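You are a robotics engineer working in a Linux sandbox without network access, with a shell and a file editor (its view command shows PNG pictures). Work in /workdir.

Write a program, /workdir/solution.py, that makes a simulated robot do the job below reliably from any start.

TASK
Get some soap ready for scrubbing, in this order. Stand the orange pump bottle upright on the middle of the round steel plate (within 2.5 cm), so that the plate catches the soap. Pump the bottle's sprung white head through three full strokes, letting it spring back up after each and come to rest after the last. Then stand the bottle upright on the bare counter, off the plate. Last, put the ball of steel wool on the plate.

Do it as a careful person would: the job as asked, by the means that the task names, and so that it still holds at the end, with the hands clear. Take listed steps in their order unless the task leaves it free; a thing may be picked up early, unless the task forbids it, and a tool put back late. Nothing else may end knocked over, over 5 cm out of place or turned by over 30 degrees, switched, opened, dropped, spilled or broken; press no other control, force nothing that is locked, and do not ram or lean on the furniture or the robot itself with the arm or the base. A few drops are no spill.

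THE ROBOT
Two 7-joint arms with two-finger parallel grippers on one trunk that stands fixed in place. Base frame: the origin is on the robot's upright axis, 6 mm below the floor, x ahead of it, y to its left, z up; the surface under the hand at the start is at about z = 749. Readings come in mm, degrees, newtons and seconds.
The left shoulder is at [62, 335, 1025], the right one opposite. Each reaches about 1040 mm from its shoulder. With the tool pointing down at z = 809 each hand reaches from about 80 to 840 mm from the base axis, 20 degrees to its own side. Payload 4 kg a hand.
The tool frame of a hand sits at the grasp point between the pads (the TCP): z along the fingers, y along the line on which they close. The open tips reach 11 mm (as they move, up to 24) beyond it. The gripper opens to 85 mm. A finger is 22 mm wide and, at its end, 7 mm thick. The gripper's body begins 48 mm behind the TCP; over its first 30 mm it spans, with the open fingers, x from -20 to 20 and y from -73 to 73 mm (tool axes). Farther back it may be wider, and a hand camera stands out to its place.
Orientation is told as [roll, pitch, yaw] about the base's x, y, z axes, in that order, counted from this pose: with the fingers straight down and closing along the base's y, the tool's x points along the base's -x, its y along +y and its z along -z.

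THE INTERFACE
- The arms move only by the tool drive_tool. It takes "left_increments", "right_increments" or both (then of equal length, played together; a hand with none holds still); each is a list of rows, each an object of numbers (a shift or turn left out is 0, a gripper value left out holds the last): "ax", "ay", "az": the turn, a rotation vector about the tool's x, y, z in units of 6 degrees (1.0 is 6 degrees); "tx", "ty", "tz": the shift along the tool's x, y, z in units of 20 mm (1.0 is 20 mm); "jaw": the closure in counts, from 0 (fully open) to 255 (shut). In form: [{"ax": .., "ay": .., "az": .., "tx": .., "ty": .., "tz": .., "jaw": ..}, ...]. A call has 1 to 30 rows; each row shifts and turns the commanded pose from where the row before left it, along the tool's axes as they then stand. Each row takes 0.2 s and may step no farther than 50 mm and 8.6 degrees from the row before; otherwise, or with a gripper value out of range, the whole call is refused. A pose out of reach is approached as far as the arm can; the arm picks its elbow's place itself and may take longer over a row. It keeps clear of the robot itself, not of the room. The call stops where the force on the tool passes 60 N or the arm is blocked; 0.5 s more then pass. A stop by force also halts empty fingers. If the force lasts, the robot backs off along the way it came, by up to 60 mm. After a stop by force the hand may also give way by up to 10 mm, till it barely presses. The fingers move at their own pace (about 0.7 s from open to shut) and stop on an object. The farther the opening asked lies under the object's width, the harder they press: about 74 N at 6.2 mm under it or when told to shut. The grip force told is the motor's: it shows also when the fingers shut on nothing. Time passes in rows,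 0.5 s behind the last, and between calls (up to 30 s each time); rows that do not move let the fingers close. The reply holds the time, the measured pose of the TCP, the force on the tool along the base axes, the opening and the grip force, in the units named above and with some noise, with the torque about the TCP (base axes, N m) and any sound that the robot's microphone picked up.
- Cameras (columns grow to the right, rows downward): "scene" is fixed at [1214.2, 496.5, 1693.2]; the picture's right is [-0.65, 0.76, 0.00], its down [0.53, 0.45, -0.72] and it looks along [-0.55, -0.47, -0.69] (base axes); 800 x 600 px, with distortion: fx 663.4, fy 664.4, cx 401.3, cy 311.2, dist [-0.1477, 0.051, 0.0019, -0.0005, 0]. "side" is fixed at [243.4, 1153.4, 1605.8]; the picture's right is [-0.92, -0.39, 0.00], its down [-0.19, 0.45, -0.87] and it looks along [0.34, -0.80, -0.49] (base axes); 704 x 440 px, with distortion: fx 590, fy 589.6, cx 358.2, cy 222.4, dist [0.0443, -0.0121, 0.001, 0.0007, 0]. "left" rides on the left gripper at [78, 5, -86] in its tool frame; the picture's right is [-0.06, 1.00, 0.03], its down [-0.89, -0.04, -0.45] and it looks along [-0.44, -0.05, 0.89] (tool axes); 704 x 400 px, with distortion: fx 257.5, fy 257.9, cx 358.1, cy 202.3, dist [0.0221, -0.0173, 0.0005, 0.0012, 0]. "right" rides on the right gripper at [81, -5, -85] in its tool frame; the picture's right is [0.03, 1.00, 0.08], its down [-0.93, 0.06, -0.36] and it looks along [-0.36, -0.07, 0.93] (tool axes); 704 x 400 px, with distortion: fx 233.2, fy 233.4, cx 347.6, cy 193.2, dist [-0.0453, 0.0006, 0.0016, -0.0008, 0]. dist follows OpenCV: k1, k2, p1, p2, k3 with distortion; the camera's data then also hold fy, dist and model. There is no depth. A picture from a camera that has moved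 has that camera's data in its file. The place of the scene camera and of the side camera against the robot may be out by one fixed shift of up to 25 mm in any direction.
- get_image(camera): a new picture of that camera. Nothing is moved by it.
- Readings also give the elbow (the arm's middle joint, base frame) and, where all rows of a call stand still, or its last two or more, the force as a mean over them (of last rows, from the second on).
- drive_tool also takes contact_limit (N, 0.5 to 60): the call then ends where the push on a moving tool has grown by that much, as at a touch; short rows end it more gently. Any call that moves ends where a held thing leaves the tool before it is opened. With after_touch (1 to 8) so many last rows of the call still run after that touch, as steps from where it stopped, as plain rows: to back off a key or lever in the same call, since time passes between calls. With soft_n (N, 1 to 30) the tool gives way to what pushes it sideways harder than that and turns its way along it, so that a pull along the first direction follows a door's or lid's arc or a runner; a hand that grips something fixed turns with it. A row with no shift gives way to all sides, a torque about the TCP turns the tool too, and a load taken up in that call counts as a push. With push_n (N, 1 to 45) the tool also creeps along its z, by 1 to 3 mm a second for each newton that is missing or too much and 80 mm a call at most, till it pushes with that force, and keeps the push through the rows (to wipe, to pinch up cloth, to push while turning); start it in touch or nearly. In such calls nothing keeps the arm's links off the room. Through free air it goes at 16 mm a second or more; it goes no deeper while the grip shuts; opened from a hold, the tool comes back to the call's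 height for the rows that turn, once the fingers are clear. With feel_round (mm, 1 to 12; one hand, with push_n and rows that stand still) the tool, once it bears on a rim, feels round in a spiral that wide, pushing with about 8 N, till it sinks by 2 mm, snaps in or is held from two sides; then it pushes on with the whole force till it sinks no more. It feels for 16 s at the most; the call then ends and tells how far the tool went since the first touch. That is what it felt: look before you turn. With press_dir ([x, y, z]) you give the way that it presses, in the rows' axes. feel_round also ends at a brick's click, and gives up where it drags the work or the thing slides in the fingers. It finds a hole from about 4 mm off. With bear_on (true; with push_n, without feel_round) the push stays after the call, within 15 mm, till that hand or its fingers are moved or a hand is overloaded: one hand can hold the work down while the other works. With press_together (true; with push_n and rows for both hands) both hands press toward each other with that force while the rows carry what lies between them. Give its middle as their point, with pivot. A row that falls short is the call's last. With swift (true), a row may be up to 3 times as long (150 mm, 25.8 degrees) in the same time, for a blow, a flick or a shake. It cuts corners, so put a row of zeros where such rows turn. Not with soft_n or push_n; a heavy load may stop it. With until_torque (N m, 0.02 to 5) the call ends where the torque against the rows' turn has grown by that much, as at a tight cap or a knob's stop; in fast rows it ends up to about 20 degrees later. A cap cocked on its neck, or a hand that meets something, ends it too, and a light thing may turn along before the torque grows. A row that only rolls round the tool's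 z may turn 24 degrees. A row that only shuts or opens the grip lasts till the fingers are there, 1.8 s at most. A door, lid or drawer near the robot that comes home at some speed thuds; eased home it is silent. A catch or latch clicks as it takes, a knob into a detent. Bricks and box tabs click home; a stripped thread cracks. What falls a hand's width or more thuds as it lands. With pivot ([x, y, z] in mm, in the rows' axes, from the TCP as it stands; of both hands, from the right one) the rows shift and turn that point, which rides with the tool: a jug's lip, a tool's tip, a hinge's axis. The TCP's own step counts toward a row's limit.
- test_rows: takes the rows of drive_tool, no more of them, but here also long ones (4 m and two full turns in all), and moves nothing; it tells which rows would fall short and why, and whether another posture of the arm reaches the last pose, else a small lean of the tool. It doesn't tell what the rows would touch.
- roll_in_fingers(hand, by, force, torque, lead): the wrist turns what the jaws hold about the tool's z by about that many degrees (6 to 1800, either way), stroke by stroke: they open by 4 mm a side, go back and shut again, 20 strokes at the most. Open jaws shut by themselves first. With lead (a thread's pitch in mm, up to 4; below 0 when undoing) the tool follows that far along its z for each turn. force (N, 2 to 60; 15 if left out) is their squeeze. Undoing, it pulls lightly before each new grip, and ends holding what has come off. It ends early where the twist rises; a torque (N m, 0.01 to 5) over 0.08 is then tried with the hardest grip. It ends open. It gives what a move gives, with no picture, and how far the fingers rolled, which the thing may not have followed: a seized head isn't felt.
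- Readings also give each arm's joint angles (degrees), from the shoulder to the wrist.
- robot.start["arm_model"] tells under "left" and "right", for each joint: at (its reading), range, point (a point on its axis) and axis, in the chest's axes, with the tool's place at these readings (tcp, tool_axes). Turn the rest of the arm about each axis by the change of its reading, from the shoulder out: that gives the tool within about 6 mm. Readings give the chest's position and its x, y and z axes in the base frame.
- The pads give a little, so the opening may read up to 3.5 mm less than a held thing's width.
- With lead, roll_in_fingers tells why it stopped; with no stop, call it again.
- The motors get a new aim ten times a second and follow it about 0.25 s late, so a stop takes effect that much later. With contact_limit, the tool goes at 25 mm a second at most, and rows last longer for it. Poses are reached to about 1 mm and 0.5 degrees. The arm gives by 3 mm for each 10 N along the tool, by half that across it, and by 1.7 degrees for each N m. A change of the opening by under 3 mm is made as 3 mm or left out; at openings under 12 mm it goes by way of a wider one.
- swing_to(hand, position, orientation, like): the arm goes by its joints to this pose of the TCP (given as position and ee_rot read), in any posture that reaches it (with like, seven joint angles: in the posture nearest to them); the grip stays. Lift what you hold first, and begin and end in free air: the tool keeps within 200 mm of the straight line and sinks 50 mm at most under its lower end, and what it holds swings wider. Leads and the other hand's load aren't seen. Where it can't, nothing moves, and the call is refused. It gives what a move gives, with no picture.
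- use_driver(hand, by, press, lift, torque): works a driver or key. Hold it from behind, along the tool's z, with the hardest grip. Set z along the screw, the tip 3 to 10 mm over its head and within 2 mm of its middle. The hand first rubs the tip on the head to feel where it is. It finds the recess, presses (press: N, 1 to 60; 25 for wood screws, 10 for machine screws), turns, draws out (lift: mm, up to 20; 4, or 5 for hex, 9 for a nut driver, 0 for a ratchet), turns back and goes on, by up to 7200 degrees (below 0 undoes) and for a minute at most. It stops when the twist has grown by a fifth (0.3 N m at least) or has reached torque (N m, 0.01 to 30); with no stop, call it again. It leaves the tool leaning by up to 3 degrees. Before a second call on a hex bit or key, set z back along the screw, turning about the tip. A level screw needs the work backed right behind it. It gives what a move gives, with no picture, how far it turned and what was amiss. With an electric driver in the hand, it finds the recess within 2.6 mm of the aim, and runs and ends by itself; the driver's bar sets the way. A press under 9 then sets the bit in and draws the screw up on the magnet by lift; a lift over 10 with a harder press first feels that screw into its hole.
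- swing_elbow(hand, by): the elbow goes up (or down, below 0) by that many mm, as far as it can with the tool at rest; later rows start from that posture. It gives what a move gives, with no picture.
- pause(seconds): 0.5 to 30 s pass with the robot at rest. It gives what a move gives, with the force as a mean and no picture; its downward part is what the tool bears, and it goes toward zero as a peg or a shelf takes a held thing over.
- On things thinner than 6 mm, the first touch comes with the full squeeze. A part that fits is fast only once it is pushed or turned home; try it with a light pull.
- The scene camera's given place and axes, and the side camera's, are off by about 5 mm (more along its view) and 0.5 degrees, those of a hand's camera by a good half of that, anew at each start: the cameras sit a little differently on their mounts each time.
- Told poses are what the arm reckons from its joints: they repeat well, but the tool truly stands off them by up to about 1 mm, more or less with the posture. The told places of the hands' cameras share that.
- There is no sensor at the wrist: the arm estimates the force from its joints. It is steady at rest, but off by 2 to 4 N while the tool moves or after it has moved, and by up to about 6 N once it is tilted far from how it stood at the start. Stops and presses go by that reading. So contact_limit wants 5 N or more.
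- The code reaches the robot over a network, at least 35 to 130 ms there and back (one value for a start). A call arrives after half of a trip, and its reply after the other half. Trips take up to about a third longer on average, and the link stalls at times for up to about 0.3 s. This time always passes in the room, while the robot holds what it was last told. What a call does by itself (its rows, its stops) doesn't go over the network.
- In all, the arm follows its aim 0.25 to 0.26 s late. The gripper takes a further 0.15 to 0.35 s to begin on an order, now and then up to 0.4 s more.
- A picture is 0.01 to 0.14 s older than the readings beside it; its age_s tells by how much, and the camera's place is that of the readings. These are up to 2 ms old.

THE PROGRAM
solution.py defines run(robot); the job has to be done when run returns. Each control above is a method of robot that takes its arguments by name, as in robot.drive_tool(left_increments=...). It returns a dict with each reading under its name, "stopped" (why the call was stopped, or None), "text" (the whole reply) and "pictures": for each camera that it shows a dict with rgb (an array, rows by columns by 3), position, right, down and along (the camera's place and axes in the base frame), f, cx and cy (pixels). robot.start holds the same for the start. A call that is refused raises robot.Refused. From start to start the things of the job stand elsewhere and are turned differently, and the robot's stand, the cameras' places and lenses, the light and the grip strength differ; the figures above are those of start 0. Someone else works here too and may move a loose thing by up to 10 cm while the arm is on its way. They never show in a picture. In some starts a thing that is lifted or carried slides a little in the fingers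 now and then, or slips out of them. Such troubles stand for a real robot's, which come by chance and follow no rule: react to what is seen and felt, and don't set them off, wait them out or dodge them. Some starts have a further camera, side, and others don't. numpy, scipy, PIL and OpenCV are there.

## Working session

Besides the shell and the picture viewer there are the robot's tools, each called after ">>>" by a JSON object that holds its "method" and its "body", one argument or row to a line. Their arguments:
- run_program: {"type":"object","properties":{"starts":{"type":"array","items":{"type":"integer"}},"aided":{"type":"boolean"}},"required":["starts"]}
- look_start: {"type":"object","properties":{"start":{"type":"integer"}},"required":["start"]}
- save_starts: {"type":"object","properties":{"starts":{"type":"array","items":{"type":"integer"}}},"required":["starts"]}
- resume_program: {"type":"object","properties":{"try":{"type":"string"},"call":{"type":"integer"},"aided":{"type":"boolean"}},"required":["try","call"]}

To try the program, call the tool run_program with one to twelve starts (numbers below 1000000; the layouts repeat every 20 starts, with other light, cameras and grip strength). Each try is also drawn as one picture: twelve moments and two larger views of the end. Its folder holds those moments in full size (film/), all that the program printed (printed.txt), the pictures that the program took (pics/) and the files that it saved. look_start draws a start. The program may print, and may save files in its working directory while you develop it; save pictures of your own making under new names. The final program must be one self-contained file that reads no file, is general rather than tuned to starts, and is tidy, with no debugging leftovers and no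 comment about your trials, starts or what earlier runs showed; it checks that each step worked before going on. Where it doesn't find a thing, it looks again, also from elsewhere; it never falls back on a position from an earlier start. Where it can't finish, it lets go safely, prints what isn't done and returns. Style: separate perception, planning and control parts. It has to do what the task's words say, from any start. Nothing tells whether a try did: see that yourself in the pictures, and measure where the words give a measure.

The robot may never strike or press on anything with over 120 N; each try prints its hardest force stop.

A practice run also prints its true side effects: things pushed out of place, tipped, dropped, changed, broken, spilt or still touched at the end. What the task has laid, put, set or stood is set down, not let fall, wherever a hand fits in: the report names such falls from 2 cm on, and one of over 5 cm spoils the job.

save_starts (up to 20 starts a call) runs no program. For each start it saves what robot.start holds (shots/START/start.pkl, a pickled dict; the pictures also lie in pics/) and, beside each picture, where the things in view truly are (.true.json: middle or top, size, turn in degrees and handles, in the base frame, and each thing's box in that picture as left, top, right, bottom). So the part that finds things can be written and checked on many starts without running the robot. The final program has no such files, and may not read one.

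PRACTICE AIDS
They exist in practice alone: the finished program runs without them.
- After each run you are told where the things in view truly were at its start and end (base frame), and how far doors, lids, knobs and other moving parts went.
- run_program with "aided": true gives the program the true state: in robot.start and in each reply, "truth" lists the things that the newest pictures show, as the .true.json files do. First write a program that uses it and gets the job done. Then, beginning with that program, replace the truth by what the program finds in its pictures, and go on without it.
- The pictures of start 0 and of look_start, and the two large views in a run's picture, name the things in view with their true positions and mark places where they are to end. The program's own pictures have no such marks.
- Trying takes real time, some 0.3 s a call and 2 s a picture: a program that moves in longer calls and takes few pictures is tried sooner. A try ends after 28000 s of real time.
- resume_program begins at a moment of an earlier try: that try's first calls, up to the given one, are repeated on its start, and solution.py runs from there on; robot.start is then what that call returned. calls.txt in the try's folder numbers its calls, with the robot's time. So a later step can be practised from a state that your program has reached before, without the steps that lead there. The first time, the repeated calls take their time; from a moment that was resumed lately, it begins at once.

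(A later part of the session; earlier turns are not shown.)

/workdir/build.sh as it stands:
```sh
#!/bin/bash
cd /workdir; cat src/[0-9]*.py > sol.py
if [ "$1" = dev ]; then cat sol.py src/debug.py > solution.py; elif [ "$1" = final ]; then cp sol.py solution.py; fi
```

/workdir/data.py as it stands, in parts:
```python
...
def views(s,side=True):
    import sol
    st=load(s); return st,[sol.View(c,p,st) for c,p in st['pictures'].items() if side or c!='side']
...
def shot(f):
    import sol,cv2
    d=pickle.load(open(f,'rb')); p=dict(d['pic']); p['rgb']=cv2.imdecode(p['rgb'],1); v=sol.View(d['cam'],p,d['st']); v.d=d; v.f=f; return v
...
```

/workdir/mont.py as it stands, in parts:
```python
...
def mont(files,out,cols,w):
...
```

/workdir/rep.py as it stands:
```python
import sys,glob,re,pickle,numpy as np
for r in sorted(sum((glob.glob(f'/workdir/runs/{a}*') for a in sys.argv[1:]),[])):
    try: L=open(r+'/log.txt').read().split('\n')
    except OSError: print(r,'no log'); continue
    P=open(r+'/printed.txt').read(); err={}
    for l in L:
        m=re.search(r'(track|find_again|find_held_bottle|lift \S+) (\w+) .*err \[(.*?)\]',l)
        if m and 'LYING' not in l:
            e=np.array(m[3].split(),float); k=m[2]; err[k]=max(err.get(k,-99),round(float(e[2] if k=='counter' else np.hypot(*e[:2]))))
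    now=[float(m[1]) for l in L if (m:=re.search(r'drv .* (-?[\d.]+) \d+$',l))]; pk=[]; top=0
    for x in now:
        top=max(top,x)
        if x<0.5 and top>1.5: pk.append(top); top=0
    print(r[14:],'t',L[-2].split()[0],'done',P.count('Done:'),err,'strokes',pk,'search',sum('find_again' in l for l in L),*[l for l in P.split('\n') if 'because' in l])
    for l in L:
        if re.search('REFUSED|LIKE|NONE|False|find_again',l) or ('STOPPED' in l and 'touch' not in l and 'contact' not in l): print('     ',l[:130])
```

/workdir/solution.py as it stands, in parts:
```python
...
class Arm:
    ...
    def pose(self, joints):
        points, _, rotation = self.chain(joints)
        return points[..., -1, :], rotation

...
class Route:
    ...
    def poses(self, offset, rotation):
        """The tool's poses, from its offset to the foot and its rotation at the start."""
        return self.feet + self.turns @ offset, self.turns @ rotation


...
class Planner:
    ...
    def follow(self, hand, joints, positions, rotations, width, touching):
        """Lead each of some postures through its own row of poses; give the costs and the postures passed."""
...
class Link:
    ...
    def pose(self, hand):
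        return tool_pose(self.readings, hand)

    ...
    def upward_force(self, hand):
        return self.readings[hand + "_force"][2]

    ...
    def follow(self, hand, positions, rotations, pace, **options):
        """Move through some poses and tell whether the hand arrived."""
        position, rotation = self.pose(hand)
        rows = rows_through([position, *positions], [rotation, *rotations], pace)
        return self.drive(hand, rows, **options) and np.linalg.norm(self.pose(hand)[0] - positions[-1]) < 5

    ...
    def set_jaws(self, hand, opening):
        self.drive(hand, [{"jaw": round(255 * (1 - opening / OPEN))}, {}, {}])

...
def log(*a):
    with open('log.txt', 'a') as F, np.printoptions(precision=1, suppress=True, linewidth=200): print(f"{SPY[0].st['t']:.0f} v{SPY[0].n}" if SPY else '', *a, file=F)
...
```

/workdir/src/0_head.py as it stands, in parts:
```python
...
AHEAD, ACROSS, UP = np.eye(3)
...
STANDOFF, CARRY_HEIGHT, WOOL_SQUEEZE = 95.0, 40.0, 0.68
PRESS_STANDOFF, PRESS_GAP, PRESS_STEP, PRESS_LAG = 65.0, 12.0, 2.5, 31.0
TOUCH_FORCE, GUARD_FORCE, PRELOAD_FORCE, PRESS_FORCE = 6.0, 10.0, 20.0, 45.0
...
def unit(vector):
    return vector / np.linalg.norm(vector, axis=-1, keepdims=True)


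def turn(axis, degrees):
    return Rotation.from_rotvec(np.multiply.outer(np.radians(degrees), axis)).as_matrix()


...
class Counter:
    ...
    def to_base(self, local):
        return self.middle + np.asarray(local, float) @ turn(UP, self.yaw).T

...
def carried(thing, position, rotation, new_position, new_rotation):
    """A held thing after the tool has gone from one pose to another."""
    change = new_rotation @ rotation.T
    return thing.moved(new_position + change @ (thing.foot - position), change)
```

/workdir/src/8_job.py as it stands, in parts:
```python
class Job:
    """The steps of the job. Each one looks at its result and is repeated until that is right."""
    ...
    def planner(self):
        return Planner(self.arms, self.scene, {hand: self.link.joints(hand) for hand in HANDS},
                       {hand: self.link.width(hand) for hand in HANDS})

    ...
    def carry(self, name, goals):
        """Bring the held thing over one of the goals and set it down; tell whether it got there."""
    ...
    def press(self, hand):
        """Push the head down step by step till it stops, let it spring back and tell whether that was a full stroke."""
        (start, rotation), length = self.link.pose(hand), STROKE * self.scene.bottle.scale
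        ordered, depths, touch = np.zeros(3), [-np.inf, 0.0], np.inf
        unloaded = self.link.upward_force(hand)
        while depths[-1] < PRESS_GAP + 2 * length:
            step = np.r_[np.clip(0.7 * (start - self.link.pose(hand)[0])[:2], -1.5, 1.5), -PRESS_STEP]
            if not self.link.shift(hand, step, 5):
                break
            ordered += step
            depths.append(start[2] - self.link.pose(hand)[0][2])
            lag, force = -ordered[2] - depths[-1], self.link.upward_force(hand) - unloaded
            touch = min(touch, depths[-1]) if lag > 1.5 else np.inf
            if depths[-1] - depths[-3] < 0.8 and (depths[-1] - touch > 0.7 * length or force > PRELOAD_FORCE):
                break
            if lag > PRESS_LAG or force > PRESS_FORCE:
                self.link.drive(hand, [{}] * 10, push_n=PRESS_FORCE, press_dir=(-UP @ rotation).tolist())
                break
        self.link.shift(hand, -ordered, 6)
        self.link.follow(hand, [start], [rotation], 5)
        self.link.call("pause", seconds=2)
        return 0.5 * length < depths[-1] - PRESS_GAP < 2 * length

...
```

```bash
cd /workdir && python rep.py 014; grep -hE "lift|pick|carry|probe| press [lr]" runs/014_*/log.txt | cut -c1-130; grep -h STOPPED runs/014_start1/log.txt | cut -c1-160
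```

```text
014_start1 t 234 done 6 {'counter': 0, 'bottle': 6, 'plate': 3, 'wool': 2} strokes [16.9, 16.9, 16.9] search 0
      44 v9 STOPPED drive_tool stopped in row 15 (right hand): the force on the tool changed by as much as was asked; the commanded pose
      106 v17 STOPPED drive_tool stopped in row 10 (right hand): the arm was blocked; the commanded pose is now the measured one
      162 v19 STOPPED drive_tool stopped in row 10 (right hand): the arm was blocked; the commanded pose is now the measured one
014_start17 t 203 done 6 {'counter': 0, 'bottle': 5, 'plate': 8, 'wool': 4} strokes [16.9, 16.9, 16.9] search 0
      42 v9 STOPPED drive_tool stopped in row 11 (left hand): the force on the tool changed by as much as was asked; the commanded pose 
014_start18 t 248 done 6 {'counter': 0, 'bottle': 6, 'plate': 5, 'wool': 5} strokes [14.9, 14.9, 14.9] search 1
      18 v6 LIKE off right [ -2.  -0.  10.  88.  -4.  77. -31.] [-22.0, 0.4, -9.8, 87.8, -3.6, 77.3, -30.8]
      43 v9 STOPPED drive_tool stopped in row 15 (right hand): the force on the tool changed by as much as was asked; the commanded pose
      71 v14 find_again bottle [ 502.7 -217.9  751.8] 98 err [ 1.7  0.1 -0.2] 4 q 79.0 (1.2s)
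      248 v34 LIKE off right [  0.   0.   0.  75.   0. 100.   0.] [8.3, -0.3, 8.5, 75.4, -0.2, 99.8, 0.3]
014_start19 t 212 done 6 {'counter': 0, 'bottle': 4, 'plate': 2, 'wool': 2} strokes [15.0, 15.0, 15.0] search 0
      39 v9 STOPPED drive_tool stopped in row 20 (left hand): the force on the tool changed by as much as was asked; the commanded pose 
      183 v24 LIKE off left [  0.   0.   0.  75.   0. 100.   0.] [14.0, -0.3, 14.3, 75.3, -0.2, 100.1, 0.4]
      212 v29 LIKE off left [  0.   0.   0.  75.   0. 100.   0.] [14.1, -0.3, 14.2, 75.3, -0.2, 100.1, 0.4]
30 v9 probe right tilt 0 cost 1.0 span 0 [ 10.  42.   8.  81.  -6.  57. -41.] (0.2s)
44 v9 lift 2.3 counter [786.6 -74.7 766.8] -137 err [ 5.6 -0.7 -0.2] 0 (0.0s)
46 v9 pick right tilt 10 cost 1.9 span 24 [ 30.  21.   9.  83.   4.  68. -44.] (1.2s)
61 v12 carry [ 756.9 -305.8  770.8] turn 25 cost 0.1 (0.0s)
75 v14 press right tilt 15 cost 1.0 span 0 [ 3. 43.  2. 46. -1. 76. -2.] (0.1s)
171 v19 pick right tilt 10 cost 1.6 span 24 [ 3. 48.  2. 34. -1. 87. -2.] (0.3s)
183 v22 carry [ 515.  -165.4  766.8] turn 0 cost 1.9 (0.1s)
198 v24 pick left tilt 50 cost 11.1 span 52 [ -7.  66. -34.  62. -12.  18.  57.] (0.5s)
216 v27 carry [ 756.9 -304.2  770.8] turn 0 cost 0.8 (0.0s)
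29 v9 probe left tilt 0 cost 1.0 span 0 [36. 47.  0. 72. -0. 61. 24.] (0.2s)
42 v9 lift 7.4 counter [818.6  73.2 770.9] -129 err [ 7.6  6.2 -0.1] -1 (0.0s)
44 v9 pick left tilt 10 cost 2.2 span 23 [46. 44. -4. 43. -0. 83. 16.] (1.3s)
58 v12 carry [651.3  83.4 774.9] turn 0 cost 0.0 (0.0s)
74 v14 press left tilt 15 cost 1.0 span 0 [12. 37. -9. 58. -5. 74. 42.] (0.1s)
147 v19 pick left tilt 10 cost 1.6 span 23 [ 14.  41. -10.  49.  -1.  84.  47.] (1.3s)
160 v22 carry [525.3 -48.7 770.9] turn 0 cost 1.2 (0.1s)
173 v24 pick left tilt 15 cost 5.8 span 52 [-1. 49. -2. 63. -3. 54. 16.] (1.7s)
189 v27 carry [648.1  86.6 774.9] turn 0 cost 0.0 (0.0s)
28 v9 probe right tilt 0 cost 1.0 span 0 [21. 56. -2. 56.  2. 69. -3.] (0.2s)
43 v9 lift 3.0 counter [ 773.  -102.9  751.8] -138 err [ 7.   0.1 -0.2] 0 (0.0s)
45 v9 pick right tilt 10 cost 1.4 span 21 [ -1.  26. -26.  85.   2.  67.  63.] (1.4s)
71 v14 pick right tilt 10 cost 1.3 span 21 [  9.  22.   5.  88. -12.  71. -82.] (1.6s)
90 v17 carry [ 713.5 -221.8  755.8] turn -25 cost 0.1 (0.0s)
104 v19 press right tilt 15 cost 1.4 span 0 [ 22.  51.  15.  38.   3.  88. -73.] (0.1s)
168 v24 pick right tilt 10 cost 1.3 span 21 [   8.   49.   12.   39.  -18.   89. -113.] (0.9s)
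182 v27 carry [ 425.9 -256.1  751.8] turn 0 cost 2.0 (0.1s)
197 v29 pick left tilt 30 cost 4.0 span 46 [  12.   62.  -11.   48.  -14.   50. -129.] (1.7s)
218 v32 carry [ 718.3 -218.6  755.8] turn 0 cost 0.3 (0.0s)
25 v9 probe left tilt 0 cost 0.7 span 0 [22. 70. -0. 33.  0. 77. 38.] (0.2s)
39 v9 lift -2.6 counter [ 754.4 -108.3  697. ] -139 err [ 2.4  0.7 -0. ] 0 (0.0s)
41 v9 pick right tilt 10 cost 1.3 span 21 [  6.  14.   4. 111.   4.  64.  24.] (0.9s)
61 v12 carry [637.4 -61.3 701. ] turn -75 cost 0.5 (0.0s)
78 v14 press right tilt 0 cost 0.6 span 0 [ 31.  51.  16.  45. -13.  85. -59.] (0.1s)
151 v19 pick right tilt 0 cost 0.4 span 21 [ 30.  51.  16.  44. -12.  86. -65.] (1.8s)
165 v22 carry [ 672.4 -258.2  697. ] turn 0 cost 1.4 (0.1s)
179 v24 pick right tilt 30 cost 4.0 span 46 [ 37.  67.  21.  46.   4.  47. -49.] (1.4s)
196 v27 carry [640.6 -59.7 701. ] turn -25 cost 0.1 (0.0s)
44 v9 STOPPED drive_tool stopped in row 15 (right hand): the force on the tool changed by as much as was asked; the commanded pose now 
106 v17 STOPPED drive_tool stopped in row 10 (right hand): the arm was blocked; the commanded pose is now the measured one
162 v19 STOPPED drive_tool stopped in row 10 (right hand): the arm was blocked; the commanded pose is now the measured one
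```

View /workdir/runs/014_start1/film.png

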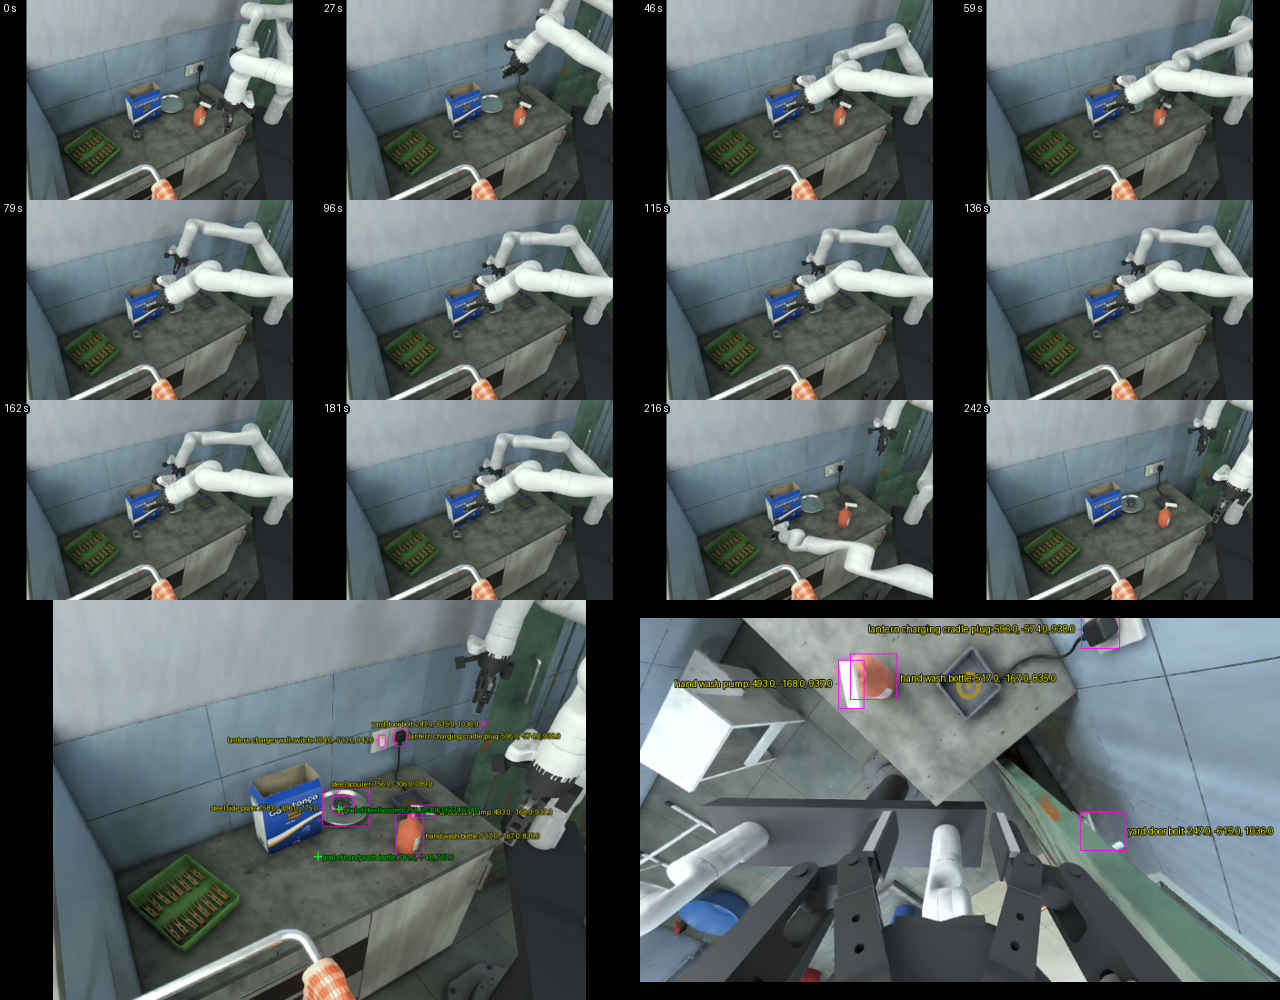

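```bash
cd /workdir; grep -B12 -m2 "press ->" runs/014_start1/log.txt | cut -c1-110; for s in 17 19; do grep -B9 -m1 "press ->" runs/014_start$s/log.txt | cut -c1-110; done; grep -n push_n runs/014_start1/calls.txt | cut -c1-400
```

```text
97 v17   drv r 1 [757.8, -305.2, 963.3] [-3.4, 0.4, 21.7] 0.0 14.6 10.5 0
98 v17   drv r 1 [758.1, -305.5, 962.4] [-3.6, 0.4, 22.9] 0.0 13.9 11.4 0
99 v17   drv r 1 [757.6, -305.4, 961.3] [-2.1, -0.3, 24.3] 0.0 13.8 12.4 0
100 v17   drv r 1 [757.7, -305.3, 960.0] [-2.4, -0.4, 25.9] 0.0 14.3 13.7 0
101 v17   drv r 1 [757.9, -305.4, 958.8] [-3.1, -0.6, 27.5] 0.0 14.1 14.9 0
101 v17   drv r 1 [757.7, -305.1, 957.8] [-2.4, -0.7, 28.8] 0.0 13.6 15.7 0
102 v17   drv r 1 [758.1, -305.3, 956.7] [-3.9, 0.1, 30.4] 0.0 14.2 16.9 0
103 v17   drv r 1 [758.2, -305.1, 956.7] [-4.4, -0.7, 32.8] 0.0 14.1 16.9 0
106 v17   drv r 10 [760.2, -305.5, 966.2] [-6.0, 0.8, 14.4] 0.0 14.1 8.1 1
106 v17 STOPPED drive_tool stopped in row 10 (right hand): the arm was blocked; the commanded pose is now the 
109 v17   drv r 11 [763.7, -305.0, 1015.8] [-1.2, 1.7, -2.4] 0.0 19.5 -0.0 0
111 v17   drv r 7 [757.3, -305.8, 983.0] [-2.0, -0.1, -1.9] 0.0 19.1 -0.0 0
114 v17 press -> True (0.1s)
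--
126 v18   drv r 1 [757.6, -305.8, 964.7] [-3.8, -0.5, 18.9] 0.0 14.5 9.0 0
127 v18   drv r 1 [757.8, -305.7, 963.7] [-4.3, -0.4, 20.3] 0.0 14.8 10.0 0
128 v18   drv r 1 [758.1, -305.6, 962.5] [-4.9, -0.7, 22.0] 0.0 14.5 11.2 0
129 v18   drv r 1 [757.8, -305.8, 961.7] [-3.8, -0.6, 23.2] 0.0 14.8 12.0 0
129 v18   drv r 1 [757.9, -305.7, 960.5] [-4.2, -0.5, 24.9] 0.0 14.0 13.2 0
130 v18   drv r 1 [757.7, -306.0, 959.6] [-3.6, 0.2, 25.9] 0.0 14.4 14.0 0
131 v18   drv r 1 [757.5, -305.7, 958.3] [-3.5, -0.7, 27.9] 0.0 14.2 15.4 0
132 v18   drv r 1 [757.8, -305.7, 957.2] [-4.1, -0.1, 29.1] 0.0 14.2 16.3 0
133 v18   drv r 1 [757.9, -305.8, 956.6] [-5.0, -0.4, 31.0] 0.0 14.1 16.9 0
134 v18   drv r 1 [757.8, -305.6, 956.6] [-4.8, -0.9, 32.9] 0.0 14.3 16.9 0
136 v18   drv r 11 [759.2, -305.6, 983.0] [-3.0, -1.3, -2.3] 0.0 18.9 -0.0 0
137 v18   drv r 1 [757.1, -305.5, 983.1] [-2.3, -1.1, -1.9] 0.0 18.9 -0.0 0
140 v18 press -> True (0.1s)
92 v17   drv l 1 [647.0, 87.2, 966.7] [0.0, 1.3, 15.3] 0.0 52.8 10.8 0
93 v17   drv l 1 [647.1, 87.1, 965.1] [-0.4, 1.5, 16.8] 0.0 52.4 12.2 0
94 v17   drv l 1 [646.9, 87.3, 963.9] [0.6, 0.8, 18.4] 0.0 52.5 13.4 0
95 v17   drv l 1 [646.7, 87.6, 962.5] [0.8, 1.5, 20.0] 0.0 53.0 14.8 0
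95 v17   drv l 1 [646.7, 87.3, 961.0] [0.5, 2.0, 20.5] 0.0 52.8 16.3 0
96 v17   drv l 1 [646.8, 87.5, 960.3] [-0.1, 2.3, 23.0] 0.0 52.6 16.8 0
97 v17   drv l 1 [647.1, 87.4, 960.3] [-1.5, 3.1, 26.6] 0.0 52.9 16.9 0
99 v17   drv l 9 [647.6, 86.9, 989.9] [1.2, 2.1, -0.9] 0.0 49.7 -0.0 0
100 v17   drv l 1 [646.4, 87.8, 988.6] [1.4, 1.6, -0.7] 0.0 49.7 -0.0 0
103 v17 press -> True (0.1s)
97 v17   drv r 1 [642.0, -58.3, 872.3] [-0.4, 0.6, 13.5] 0.0 81.7 9.9 0
98 v17   drv r 1 [641.9, -59.1, 871.0] [1.2, 1.1, 14.4] 0.0 81.7 11.2 0
99 v17   drv r 1 [642.1, -59.1, 869.4] [-0.5, 0.6, 15.8] 0.0 81.4 12.7 0
100 v17   drv r 1 [642.2, -59.1, 868.1] [-0.6, -1.3, 15.8] 0.0 81.9 14.3 0
100 v17   drv r 1 [642.1, -58.9, 867.1] [0.3, -0.4, 17.2] 0.0 81.4 15.0 0
101 v17   drv r 1 [642.3, -58.8, 867.1] [-0.4, -0.9, 20.1] 0.0 81.4 15.0 0
102 v17   drv r 1 [642.2, -58.8, 867.0] [-0.7, -1.6, 23.4] 0.0 81.8 15.0 0
104 v17   drv r 8 [641.3, -59.3, 892.8] [1.1, 0.6, -0.1] 0.0 70.8 -0.0 0
105 v17   drv r 1 [642.6, -58.7, 893.7] [-0.1, 1.3, -0.2] 0.0 70.9 -0.0 0
108 v17 press -> True (0.1s)
```

```bash
cd /workdir && python - <<'E'
p='src/8_job.py'; s=open(p).read()
s=s.replace('''            depths.append(start[2] - self.link.pose(hand)[0][2])
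            lag, force = -ordered[2] - depths[-1], self.link.upward_force(hand) - unloaded
            touch = min(touch, depths[-1]) if lag > 1.5 else np.inf
''','''            made = self.link.pose(hand)[0] - start
            depths.append(-made[2])
            force = self.link.upward_force(hand) - unloaded
            touch = min(touch, depths[-1]) if made[2] - ordered[2] > 1.5 else np.inf
''').replace("if lag > PRESS_LAG or","if np.linalg.norm(made - ordered) > PRESS_LAG or")
s=s.replace("ordered, depths, touch = np.zeros(3), [-np.inf, 0.0], np.inf","ordered, made, depths, touch = np.zeros(3), np.zeros(3), [-np.inf, 0.0], np.inf").replace("np.clip(0.7 * (start - self.link.pose(hand)[0])[:2], -1.5, 1.5)","np.clip(-0.7 * made[:2], -1.5, 1.5)")
open(p,'w').write(s)
p='src/0_head.py'; s=open(p).read().replace("2.5, 31.0","2.5, 36.0"); open(p,'w').write(s)
s=open('rep.py').read().replace("'touch' not in l and 'contact' not in l","not ('as was asked' in l and ' v9 ' in l)").replace("'REFUSED|LIKE|","'REFUSED|"); open('rep.py','w').write(s)
open('hook_tip.py','w').write('''
_carry = Job.carry
def _tip(s, name, goals):
    rng = np.random.default_rng(int(s.views[0].rgb.sum()))
    s.count = getattr(s, 'count', 0) + 1; hand = s.held.hand
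    if name == 'bottle' and s.count == rng.integers(1, 3):
        p, R = s.link.pose(hand); pl = s.planner(); route = pl.carry(name, replace(s.held, position=p, rotation=R), goals(pl)); b = s.scene.bottle
        P, Rs = route.poses(p - b.foot, R); k = rng.integers(3, 7); s.link.follow(hand, P[1:k], Rs[1:k], 14); s.scene.bottle = carried(b, p, R, *s.link.pose(hand))
        p, R = s.link.pose(hand); d = unit((s.scene.counter.to_base((150, 0, 0)) - p) * (1, 1, 0)) @ turn(UP, rng.uniform(-60, 60))
        s.link.follow(hand, [p - 35 * UP + 70 * d], [turn(np.cross(UP, d), 38) @ R], 10); s.link.set_jaws(hand, 62); log('HOOK tipped False'); return False
    if name == 'wool' and not hasattr(s, 'dropped'):
        s.dropped = 1; p, R = s.link.pose(hand); w = s.scene.wool; d = (s.scene.plate.foot - w.foot) * (1, 1, 0); d -= unit(d) * s.scene.plate.radius * rng.uniform(0.7, 1.1)
        s.link.follow(hand, [p + 35 * UP, p + 35 * UP + d], [R, R], 14); s.scene.wool = carried(w, p, R, *s.link.pose(hand)); s.link.set_jaws(hand, 85); log('HOOK wool False'); return False
    return _carry(s, name, goals)
Job.carry = _tip
''')
E
./build.sh dev; cat hook_tip.py >> solution.py
```

```text
(no output)
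```

>>> {"method": "run_program", "body": {
  "starts": [0,2,4,7,12,15],
  "aided": true
}}

```text
start 0: the program ran to its end; ended at 218 s after 144 calls; force stops 0; side effects: hand wash stands propped on something; picture: runs/015_start0/film.png
truly, at the start (base frame, mm): hand wash bottle middle [387.0, -227.0, 809.0], turned -39.0 degrees; steel side plate middle [681.0, -195.0, 756.0], turned 94.0 degrees; hand wash pump middle [374.0, -243.0, 898.0], slid to -0.0 (shut 0.0, open 15.0); utility counter top [756.0, -43.0, 749.0], turned 133.0 degrees; steel scourer middle [800.0, 202.0, 765.0]; yard door bolt middle [292.0, -516.0, 1012.0], slid to 0.0 (shut 0.0, open 46.0); lantern charging cradle plug middle [596.0, -479.0, 917.0], turned -137.0 degrees; lantern charger wall switch middle [646.0, -425.0, 921.0], turned to -11.0 degrees (shut -11.0, open 11.0); lantern charging cradle middle [525.0, -308.0, 763.0], turned -137.0 degrees; lantern charging cradle cord middle [576.0, -444.0, 792.0]
truly, at the end (base frame, mm): hand wash bottle middle [635.0, -192.0, 818.0], turned -27.0 degrees; steel side plate middle [681.0, -195.0, 756.0], turned 94.0 degrees; hand wash pump middle [648.0, -210.0, 906.0], slid to -0.0 (shut 0.0, open 15.0); utility counter top [756.0, -43.0, 749.0], turned 133.0 degrees; steel scourer middle [800.0, 202.0, 765.0]; yard door bolt middle [292.0, -516.0, 1012.0], slid to 0.0 (shut 0.0, open 46.0)
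truly, parts that move: hand wash pump slides from 0 (shut) to 15 (open) mm: -0 at the start, -0 to 14.8 on the way, -0 at the end; yard door bolt slides from 0 (shut) to 46 (open) mm: 0 at the start, 0 to 0 on the way, 0 at the end; lantern charger wall switch turns from -11 (shut) to 11 (open) degrees: -11 at the start, -11 to -11 on the way, -11 at the end; top utility drawer slides from 0 (shut) to 295 (open) mm: 33 at the start, 33 to 33 on the way, 33 at the end; laundry cupboard door turns from 0 (shut) to 105 (open) degrees: 9.9 at the start, 9.9 to 9.9 on the way, 9.9 at the end
Done: find the things
Done: feel the counter's height
Done: stand the bottle on the plate
Done: pump three full strokes
Stopped because no arm can take the bottle to its place. Not done: stand the bottle on the bare counter; put the steel wool on the plate

start 2: the program ran to its end; ended at 304 s after 198 calls; force stops 0; side effects: none; picture: runs/015_start2/film.png
truly, at the start (base frame, mm): hand wash bottle middle [702.0, -131.0, 927.0], turned 15.0 degrees; steel side plate middle [662.0, 74.0, 867.0], turned -132.0 degrees; hand wash pump middle [708.0, -154.0, 1028.0], slid to -0.0 (shut 0.0, open 17.0); utility counter top [751.0, 42.0, 859.0], turned 139.0 degrees; steel scourer middle [759.0, 225.0, 877.0]; lantern charging cradle middle [524.0, -287.0, 875.0], turned -131.0 degrees; yard door bolt middle [287.0, -552.0, 1162.0], slid to 0.0 (shut 0.0, open 52.0); lantern charger wall switch middle [675.0, -404.0, 1057.0], turned to -11.0 degrees (shut -11.0, open 11.0)
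truly, at the end (base frame, mm): hand wash bottle middle [617.0, -106.0, 927.0], turned 13.0 degrees; steel side plate middle [667.0, 63.0, 867.0], turned -130.0 degrees; hand wash pump middle [623.0, -129.0, 1028.0], slid to -0.0 (shut 0.0, open 17.0); utility counter top [751.0, 42.0, 859.0], turned 139.0 degrees; steel scourer middle [673.0, 73.0, 881.0]; yard door bolt middle [287.0, -552.0, 1162.0], slid to 0.0 (shut 0.0, open 52.0)
truly, parts that move: hand wash pump slides from 0 (shut) to 17 (open) mm: -0 at the start, -0 to 16.8 on the way, -0 at the end; yard door bolt slides from 0 (shut) to 52 (open) mm: 0 at the start, 0 to 0 on the way, 0 at the end; lantern charger wall switch turns from -11 (shut) to 11 (open) degrees: -11 at the start, -11 to -11 on the way, -11 at the end; top utility drawer slides from 0 (shut) to 336 (open) mm: 0 at the start, 0 to 0 on the way, 0 at the end
Done: find the things
Done: feel the counter's height
Done: stand the bottle on the plate
Done: pump three full strokes
Done: stand the bottle on the bare counter
Done: put the steel wool on the plate

start 4: the program ran to its end; ended at 277 s after 183 calls; force stops 0; side effects: none; picture: runs/015_start4/film.png
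truly, at the start (base frame, mm): hand wash bottle middle [702.0, -89.0, 824.0], turned 32.0 degrees; steel side plate middle [591.0, 62.0, 771.0], turned 43.0 degrees; hand wash pump middle [713.0, -107.0, 914.0], slid to -0.0 (shut 0.0, open 15.0); utility counter top [734.0, 45.0, 763.0], turned 140.0 degrees; steel scourer middle [786.0, 223.0, 780.0]; checked towel middle [462.0, 606.0, 1061.0], its own corners [[571.0, 532.0, 936.0], [378.0, 702.0, 929.0], [348.0, 673.0, 927.0], [552.0, 518.0, 923.0]], 9% lying open; lantern charger wall switch middle [670.0, -354.0, 942.0], turned to -11.0 degrees (shut -11.0, open 11.0); yard door bolt middle [324.0, -489.0, 1037.0], slid to 0.0 (shut 0.0, open 47.0); lantern charging cradle plug middle [626.0, -415.0, 937.0], turned -130.0 degrees; lantern charging cradle middle [533.0, -251.0, 778.0], turned -130.0 degrees; lantern charging cradle cord middle [602.0, -381.0, 809.0]
truly, at the end (base frame, mm): hand wash bottle middle [533.0, -99.0, 824.0], turned -5.0 degrees; steel side plate middle [591.0, 56.0, 771.0], turned 45.0 degrees; hand wash pump middle [531.0, -120.0, 914.0], slid to -0.0 (shut 0.0, open 15.0); utility counter top [734.0, 45.0, 763.0], turned 140.0 degrees; steel scourer middle [592.0, 59.0, 783.0]; yard door bolt middle [324.0, -489.0, 1037.0], slid to 0.0 (shut 0.0, open 47.0)
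truly, parts that move: hand wash pump slides from 0 (shut) to 15 (open) mm: -0 at the start, -0 to 15 on the way, -0 at the end; lantern charger wall switch turns from -11 (shut) to 11 (open) degrees: -11 at the start, -11 to -11 on the way, -11 at the end; yard door bolt slides from 0 (shut) to 47 (open) mm: 0 at the start, 0 to 0 on the way, 0 at the end; top utility drawer slides from 0 (shut) to 300 (open) mm: 0 at the start, 0 to 0 on the way, 0 at the end
Done: find the things
Done: feel the counter's height
Done: stand the bottle on the plate
Done: pump three full strokes
Done: stand the bottle on the bare counter
Done: put the steel wool on the plate

start 7: the program ran to its end; ended at 92 s after 41 calls; force stops 0; side effects: hand wash tipped; hand wash was dropped, not set down; hand wash bottle was let fall 5 cm into its place; picture: runs/015_start7/film.png
truly, at the start (base frame, mm): hand wash bottle middle [411.0, -149.0, 787.0], turned -80.0 degrees; steel side plate middle [704.0, -122.0, 731.0], turned -88.0 degrees; hand wash pump middle [390.0, -152.0, 880.0], slid to -0.0 (shut 0.0, open 15.0); utility counter top [731.0, 52.0, 724.0], turned 142.0 degrees; steel scourer middle [629.0, 150.0, 741.0]; yard door bolt middle [325.0, -512.0, 979.0], slid to 0.0 (shut 0.0, open 48.0); lantern charging cradle plug middle [634.0, -426.0, 886.0], turned -128.0 degrees; lantern charger wall switch middle [677.0, -362.0, 890.0], turned to -11.0 degrees (shut -11.0, open 11.0); lantern charging cradle middle [533.0, -260.0, 738.0], turned -128.0 degrees; lantern charging cradle cord middle [609.0, -395.0, 763.0]
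truly, at the end (base frame, mm): hand wash bottle middle [573.0, -116.0, 757.0], turned -68.0 degrees; steel side plate middle [716.0, -43.0, 731.0], turned -88.0 degrees; hand wash pump middle [657.0, -75.0, 780.0], slid to -0.0 (shut 0.0, open 15.0); utility counter top [731.0, 52.0, 724.0], turned 142.0 degrees; steel scourer middle [629.0, 150.0, 741.0]; yard door bolt middle [325.0, -512.0, 979.0], slid to 0.0 (shut 0.0, open 48.0)
truly, parts that move: hand wash pump slides from 0 (shut) to 15 (open) mm: -0 at the start, -0 to -0 on the way, -0 at the end; yard door bolt slides from 0 (shut) to 48 (open) mm: 0 at the start, 0 to 0 on the way, 0 at the end; lantern charger wall switch turns from -11 (shut) to 11 (open) degrees: -11 at the start, -11 to -11 on the way, -11 at the end; top utility drawer slides from 0 (shut) to 309 (open) mm: 0 at the start, 0 to 0 on the way, 0 at the end
Done: find the things
Done: feel the counter's height
Stopped because no arm can take the bottle to its place. Not done: stand the bottle on the plate; pump three full strokes; stand the bottle on the bare counter; put the steel wool on the plate

start 12: the program ran to its end; ended at 189 s after 124 calls; force stops 0; side effects: hand wash tipped; picture: runs/015_start12/film.png
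truly, at the start (base frame, mm): hand wash bottle middle [525.0, -133.0, 839.0], turned -21.0 degrees; steel side plate middle [717.0, 33.0, 778.0], turned 125.0 degrees; hand wash pump middle [517.0, -155.0, 941.0], slid to -0.0 (shut 0.0, open 17.0); utility counter top [850.0, -54.0, 770.0], turned 138.0 degrees; steel scourer middle [787.0, 166.0, 788.0]; lantern charging cradle middle [610.0, -381.0, 784.0], turned -132.0 degrees
truly, at the end (base frame, mm): hand wash bottle middle [841.0, -64.0, 806.0], turned 175.0 degrees; steel side plate middle [716.0, 36.0, 778.0], turned 125.0 degrees; hand wash pump middle [848.0, -167.0, 827.0], slid to -0.0 (shut 0.0, open 17.0); utility counter top [850.0, -54.0, 770.0], turned 138.0 degrees; steel scourer middle [787.0, 166.0, 788.0]; yard door bolt middle [363.0, -642.0, 1040.0], slid to 0.0 (shut 0.0, open 53.0)
truly, parts that move: hand wash pump slides from 0 (shut) to 17 (open) mm: -0 at the start, -0 to 17 on the way, -0 at the end; lantern charger wall switch turns from -11 (shut) to 11 (open) degrees: -11 at the start, -11 to -11 on the way, -11 at the end; yard door bolt slides from 0 (shut) to 53 (open) mm: 0 at the start, 0 to 0 on the way, 0 at the end; top utility drawer slides from 0 (shut) to 340 (open) mm: 0 at the start, 0 to 0 on the way, 0 at the end
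Done: find the things
Done: feel the counter's height
Done: stand the bottle on the plate
Done: pump three full strokes
Stopped because no arm can take the bottle to its place. Not done: stand the bottle on the bare counter; put the steel wool on the plate

start 15: the program ran to its end; ended at 350 s after 227 calls; force stops 0; side effects: none; picture: runs/015_start15/film.png
truly, at the start (base frame, mm): hand wash bottle middle [692.0, -136.0, 720.0], turned 128.0 degrees; steel side plate middle [655.0, 81.0, 667.0], turned 4.0 degrees; hand wash pump middle [707.0, -124.0, 809.0], slid to -0.0 (shut 0.0, open 15.0); utility counter top [775.0, 43.0, 660.0], turned 135.0 degrees; steel scourer middle [783.0, 263.0, 676.0]; lantern charging cradle plug middle [634.0, -400.0, 810.0], turned -135.0 degrees; lantern charger wall switch middle [682.0, -344.0, 814.0], turned to -11.0 degrees (shut -11.0, open 11.0); lantern charging cradle middle [556.0, -233.0, 673.0], turned -135.0 degrees; lantern charging cradle cord middle [614.0, -370.0, 695.0]; checked towel middle [550.0, 615.0, 900.0], its own corners [[652.0, 534.0, 774.0], [471.0, 713.0, 766.0], [443.0, 689.0, 772.0], [631.0, 522.0, 766.0]], 10% lying open
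truly, at the end (base frame, mm): hand wash bottle middle [564.0, -64.0, 720.0], turned 94.0 degrees; steel side plate middle [657.0, 80.0, 667.0], turned 5.0 degrees; hand wash pump middle [584.0, -62.0, 809.0], slid to -0.0 (shut 0.0, open 15.0); utility counter top [775.0, 43.0, 660.0], turned 135.0 degrees; steel scourer middle [651.0, 66.0, 680.0]
truly, parts that move: hand wash pump slides from 0 (shut) to 15 (open) mm: -0 at the start, -0 to 14.8 on the way, -0 at the end; lantern charger wall switch turns from -11 (shut) to 11 (open) degrees: -11 at the start, -11 to -11 on the way, -11 at the end; yard door bolt slides from 0 (shut) to 46 (open) mm: 0 at the start, 0 to 0 on the way, 0 at the end; top utility drawer slides from 0 (shut) to 295 (open) mm: 0 at the start, 0 to 0 on the way, 0 at the end; middle utility drawer slides from 0 (shut) to 295 (open) mm: 0 at the start, 0 to 0 on the way, 0 at the end; laundry cupboard door turns from 0 (shut) to 105 (open) degrees: 0 at the start, 0 to 0 on the way, 0 at the end
Done: find the things
Done: feel the counter's height
Done: stand the bottle on the plate
Done: pump three full strokes
Done: stand the bottle on the bare counter
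Done: put the steel wool on the plate
```

```bash
cd /workdir && python rep.py 015
```

```text
015_start0 t 211 done 4 {'counter': 0, 'bottle': 14, 'plate': 6} strokes [14.8, 14.8, 14.8] search 2 Stopped because no arm can take the bottle to its place. Not done: stand the bottle on the bare counter; put the steel wool on the plate
      178 v22 HOOK tipped False
      191 v24 find_again bottle [ 649.1 -193.2  753.1] -91 err [14.1 -1.2  4.1] 26 q 51.0 (1.1s)
      202 v25 track bottle NONE q -68.0 (0.1s)
      211 v27 find_again bottle [ 632.3 -189.4  843.9] -17 LYING [ 0.3 -0.1 -1. ] err [-2.7  2.6 94.9] 100 q 54.0 (1.1s)
015_start12 t 179 done 4 {'counter': -1, 'bottle': 3, 'plate': 6} strokes [17.0, 17.0, 17.0] search 1 Stopped because no arm can take the bottle to its place. Not done: stand the bottle on the bare counter; put the steel wool on the plate
      75 v13 STOPPED drive_tool stopped in row 7 (right hand): the force on the tool changed by as much as was asked; the commanded pose
      170 v22 HOOK tipped False
      179 v24 find_again bottle [847.5   8.8 802. ] -93 LYING [-0.1 -1.  -0. ] err [ 6.5 72.8 49. ] -178 q 94.0 (1.4s)
015_start15 t 342 done 6 {'counter': 0, 'bottle': 15, 'plate': 6, 'wool': 5} strokes [14.8, 14.8, 14.8] search 3
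      84 v12 STOPPED drive_tool stopped in row 8 (right hand): the arm was blocked; the commanded pose is now the measured one
      86 v12 HOOK tipped False
      88 v12 STOPPED drive_tool stopped in row 4 (right hand): the arm was blocked (forearm on something outside); the commanded pose is
      101 v14 find_again bottle [690.6 -41.1 660.4] 31 err [2.6 2.9 0.4] -1 q 82.0 (1.1s)
      130 v18 STOPPED drive_tool stopped in row 7 (right hand): the force on the tool changed by as much as was asked; the commanded pos
      145 v21 find_again bottle [683.6  95.9 664.4] 29 err [3.6 1.9 0.4] -1 q 71.0 (1.1s)
      298 v39 HOOK wool False
      311 v41 find_again wool [715.8 162.  660.4] 0 err [1.8 2.  0.4] 0 q [71. 25.] (0.2s)
015_start2 t 297 done 6 {'counter': 1, 'bottle': 5, 'plate': 2, 'wool': 5} strokes [16.8, 16.8, 16.8] search 2
      72 v12 HOOK tipped False
      86 v14 find_again bottle [698.5 -74.3 860. ] -75 err [-4.5  0.7  1. ] 1 q 94.0 (1.2s)
      258 v32 HOOK wool False
      267 v34 find_again wool [695.7 135.4 864. ] 0 err [-4.3  2.4  1. ] 0 q [73. 20.] (0.3s)
015_start4 t 272 done 6 {'counter': 0, 'bottle': 5, 'plate': 3, 'wool': 5} strokes [15.0, 15.0, 15.0] search 2
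      164 v22 HOOK tipped False
      176 v24 find_again bottle [570.8  20.3 766.7] -93 err [-3.2 -1.7 -0.3] 1 q 80.0 (1.1s)
      206 v28 STOPPED drive_tool stopped in row 7 (right hand): the force on the tool changed by as much as was asked; the commanded pos
      237 v32 HOOK wool False
      245 v34 find_again wool [635.   99.9 766.7] 0 err [-4.  -2.1 -0.3] 0 q [63. 34.] (0.2s)
015_start7 t 85 done 2 {'counter': 0, 'bottle': 5} strokes [] search 1 Stopped because no arm can take the bottle to its place. Not done: stand the bottle on the plate; pump three full strokes; stand the bottle on the bare counter; put the steel wool on the plate
      76 v12 HOOK tipped False
      85 v14 find_again bottle [ 514.8 -137.3  762.1] 22 LYING [ 0.9  0.4 -0. ] err [-58.2 -21.3  47.1] -180 q 64.0 (1.3s)
```

```bash
cd /workdir && awk '$1>=118 && $1<=137' runs/015_start15/log.txt | cut -c1-140; echo; awk '$1>=66 && $1<=82' runs/015_start12/log.txt | cut -c1-140; echo; awk '$1>=198 && $1<=212' runs/015_start4/log.txt | cut -c1-140; python - <<'E'
from data import *; from mont import mont
mont([shot(f'runs/015_start{s}/v{n:03d}.pkl').rgb[...,::-1] for s,n in ((0,23),(0,24),(7,13),(12,24),(15,17),(15,18))],'m1.png',3,520)
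E
```

```text
120 v16   drv r 10 [687.0, -39.6, 817.4] [0.9, 0.0, 0.9] 62.1 0.0 -0.0 0
120 v17 track bottle [686.5 -39.7 660.4] 31 err [-1.5  4.3  0.4] -1 q 59.0 (0.1s)
122 v17   drv r 3 [687.2, -39.5, 817.1] [1.3, -0.1, 1.3] 20.0 86.3 -0.0 1
122 v17 holds -> True (0.0s)
122 v17 carry [657.3  83.9 664.4] turn 0 cost 0.0 (0.0s)
126 v17   drv r 15 [657.7, 84.1, 861.0] [0.2, -0.1, -1.0] 20.5 86.7 -0.0 10
126 v17 holds -> True (0.0s)
126 v18 find_held_bottle bottle [654.5  87.2 699.2] 31 err [-14.5  -2.8   8.2] 0 slid [-2.5  3.3 -5.1] (0.0s)
126 v18 track plate [652.5  83.9 660.4] 0 err [-4.5  2.9  0.4] 0 q [56. 16.] (0.0s)
126 v18   drv r 1 [655.3, 80.5, 861.7] [0.2, 0.4, 0.4] 20.5 86.8 -0.0 10
128 v18   drv r 6 [655.4, 80.4, 833.9] [1.7, 0.7, 1.7] 20.5 86.8 -0.0 10
130 v18   drv r 7 [655.9, 80.4, 832.7] [1.8, 0.3, 2.1] 20.5 86.7 -0.0 10
130 v18 STOPPED drive_tool stopped in row 7 (right hand): the force on the tool changed by as much as was asked; the commanded pose now l
130 v18 lower -> True (0.0s)
132 v18   drv r 3 [655.9, 80.5, 832.6] [1.9, 0.4, 1.9] 62.8 0.2 -0.0 0
134 v18   drv r 8 [641.3, 71.9, 926.9] [0.3, 0.2, 0.1] 62.8 0.1 -0.0 0
134 v19 track bottle [677.9  96.5 664.4] 30 err [-2.1  2.5  0.4] 0 q 61.0 (0.1s)
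134 v19 viewpoint left tilt 15 cost 9.1 span 0 [36. 37.  1. 53.  0. 76. 13.] (0.2s)

70 v12   drv r 27 [717.6, 33.5, 988.1] [0.5, 1.0, -6.6] 23.0 30.0 -0.0 0
70 v12 holds -> True (0.0s)
70 v13 find_held_bottle bottle [720.3  35.7 812.1] -112 err [ 1.3 -1.3 -3.9] -1 slid [ 0.3 -1.3 -3.1] (0.0s)
70 v13 track plate [713.   29.9 769.4] 0 err [-4.  -3.1 -0.6] 0 q [46. 13.] (0.0s)
71 v13   drv r 2 [709.8, 26.2, 988.4] [0.5, 2.7, -6.9] 23.0 29.9 -0.0 0
73 v13   drv r 7 [709.7, 26.4, 956.9] [0.5, 2.3, -6.8] 23.0 29.7 -0.0 0
75 v13   drv r 7 [709.6, 26.3, 950.1] [2.2, 1.6, -5.5] 23.0 30.3 -0.0 0
75 v13 STOPPED drive_tool stopped in row 7 (right hand): the force on the tool changed by as much as was asked; the commanded pose now l
75 v13 lower -> True (0.0s)
77 v13   drv r 3 [709.7, 26.3, 949.9] [1.4, 1.8, -1.2] 62.1 0.1 -0.0 0
79 v13   drv r 8 [697.7, -3.7, 1039.7] [1.9, 2.1, -4.2] 62.1 0.0 -0.0 0
79 v14 track bottle [711.5  29.8 773.4] -110 err [ 0.5 -0.2 -0.6] 1 q 72.0 (0.1s)
79 v14 track plate [711.4  31.5 769.4] 0 err [-5.6 -1.5 -0.6] 0 q [43. 14.] (0.0s)
79 v14 press right tilt 15 cost 1.4 span 0 [26. 55. -6. 23.  2. 88. 11.] (0.1s)

198 v27   drv r 3 [577.2, 17.8, 920.8] [0.4, -1.2, -1.3] 20.3 32.9 -0.0 1
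198 v27 holds -> True (0.0s)
198 v27 carry [535.8 -99.  762.7] turn 0 cost 0.9 (0.1s)
201 v27   drv r 15 [535.4, -102.8, 958.1] [-0.4, -0.8, -2.4] 20.3 32.4 -0.0 1
201 v27 holds -> True (0.0s)
201 v28 find_held_bottle bottle [537.5 -99.4 805.4] -94 err [ 3.5 -0.4  1.4] 1 slid [ 1.4 -0.   1.5] (0.0s)
202 v28   drv r 1 [534.6, -102.0, 956.8] [-0.5, -0.5, -1.2] 20.3 32.6 -0.0 1
204 v28   drv r 8 [534.3, -102.6, 921.3] [0.6, -1.3, -1.3] 20.3 33.0 -0.0 1
206 v28   drv r 7 [534.7, -102.0, 916.7] [0.2, -1.1, 1.0] 20.3 32.9 -0.0 1
206 v28 STOPPED drive_tool stopped in row 7 (right hand): the force on the tool changed by as much as was asked; the commanded pose now l
206 v28 lower -> True (0.0s)
208 v28   drv r 3 [534.3, -102.1, 916.9] [0.2, -0.4, 0.4] 61.6 0.0 -0.0 0
210 v28   drv r 8 [534.3, -102.4, 1012.2] [0.4, 0.3, -0.1] 61.6 0.1 -0.0 0
210 v29 track bottle [536.  -99.3 762.7] -95 err [ 3.  -0.3 -0.3] 0 q 86.0 (0.1s)
210 v29 pick left tilt 15 cost 2.6 span 45 [ 7. 52. -1. 58. -2. 56.  8.] (1.8s)
```

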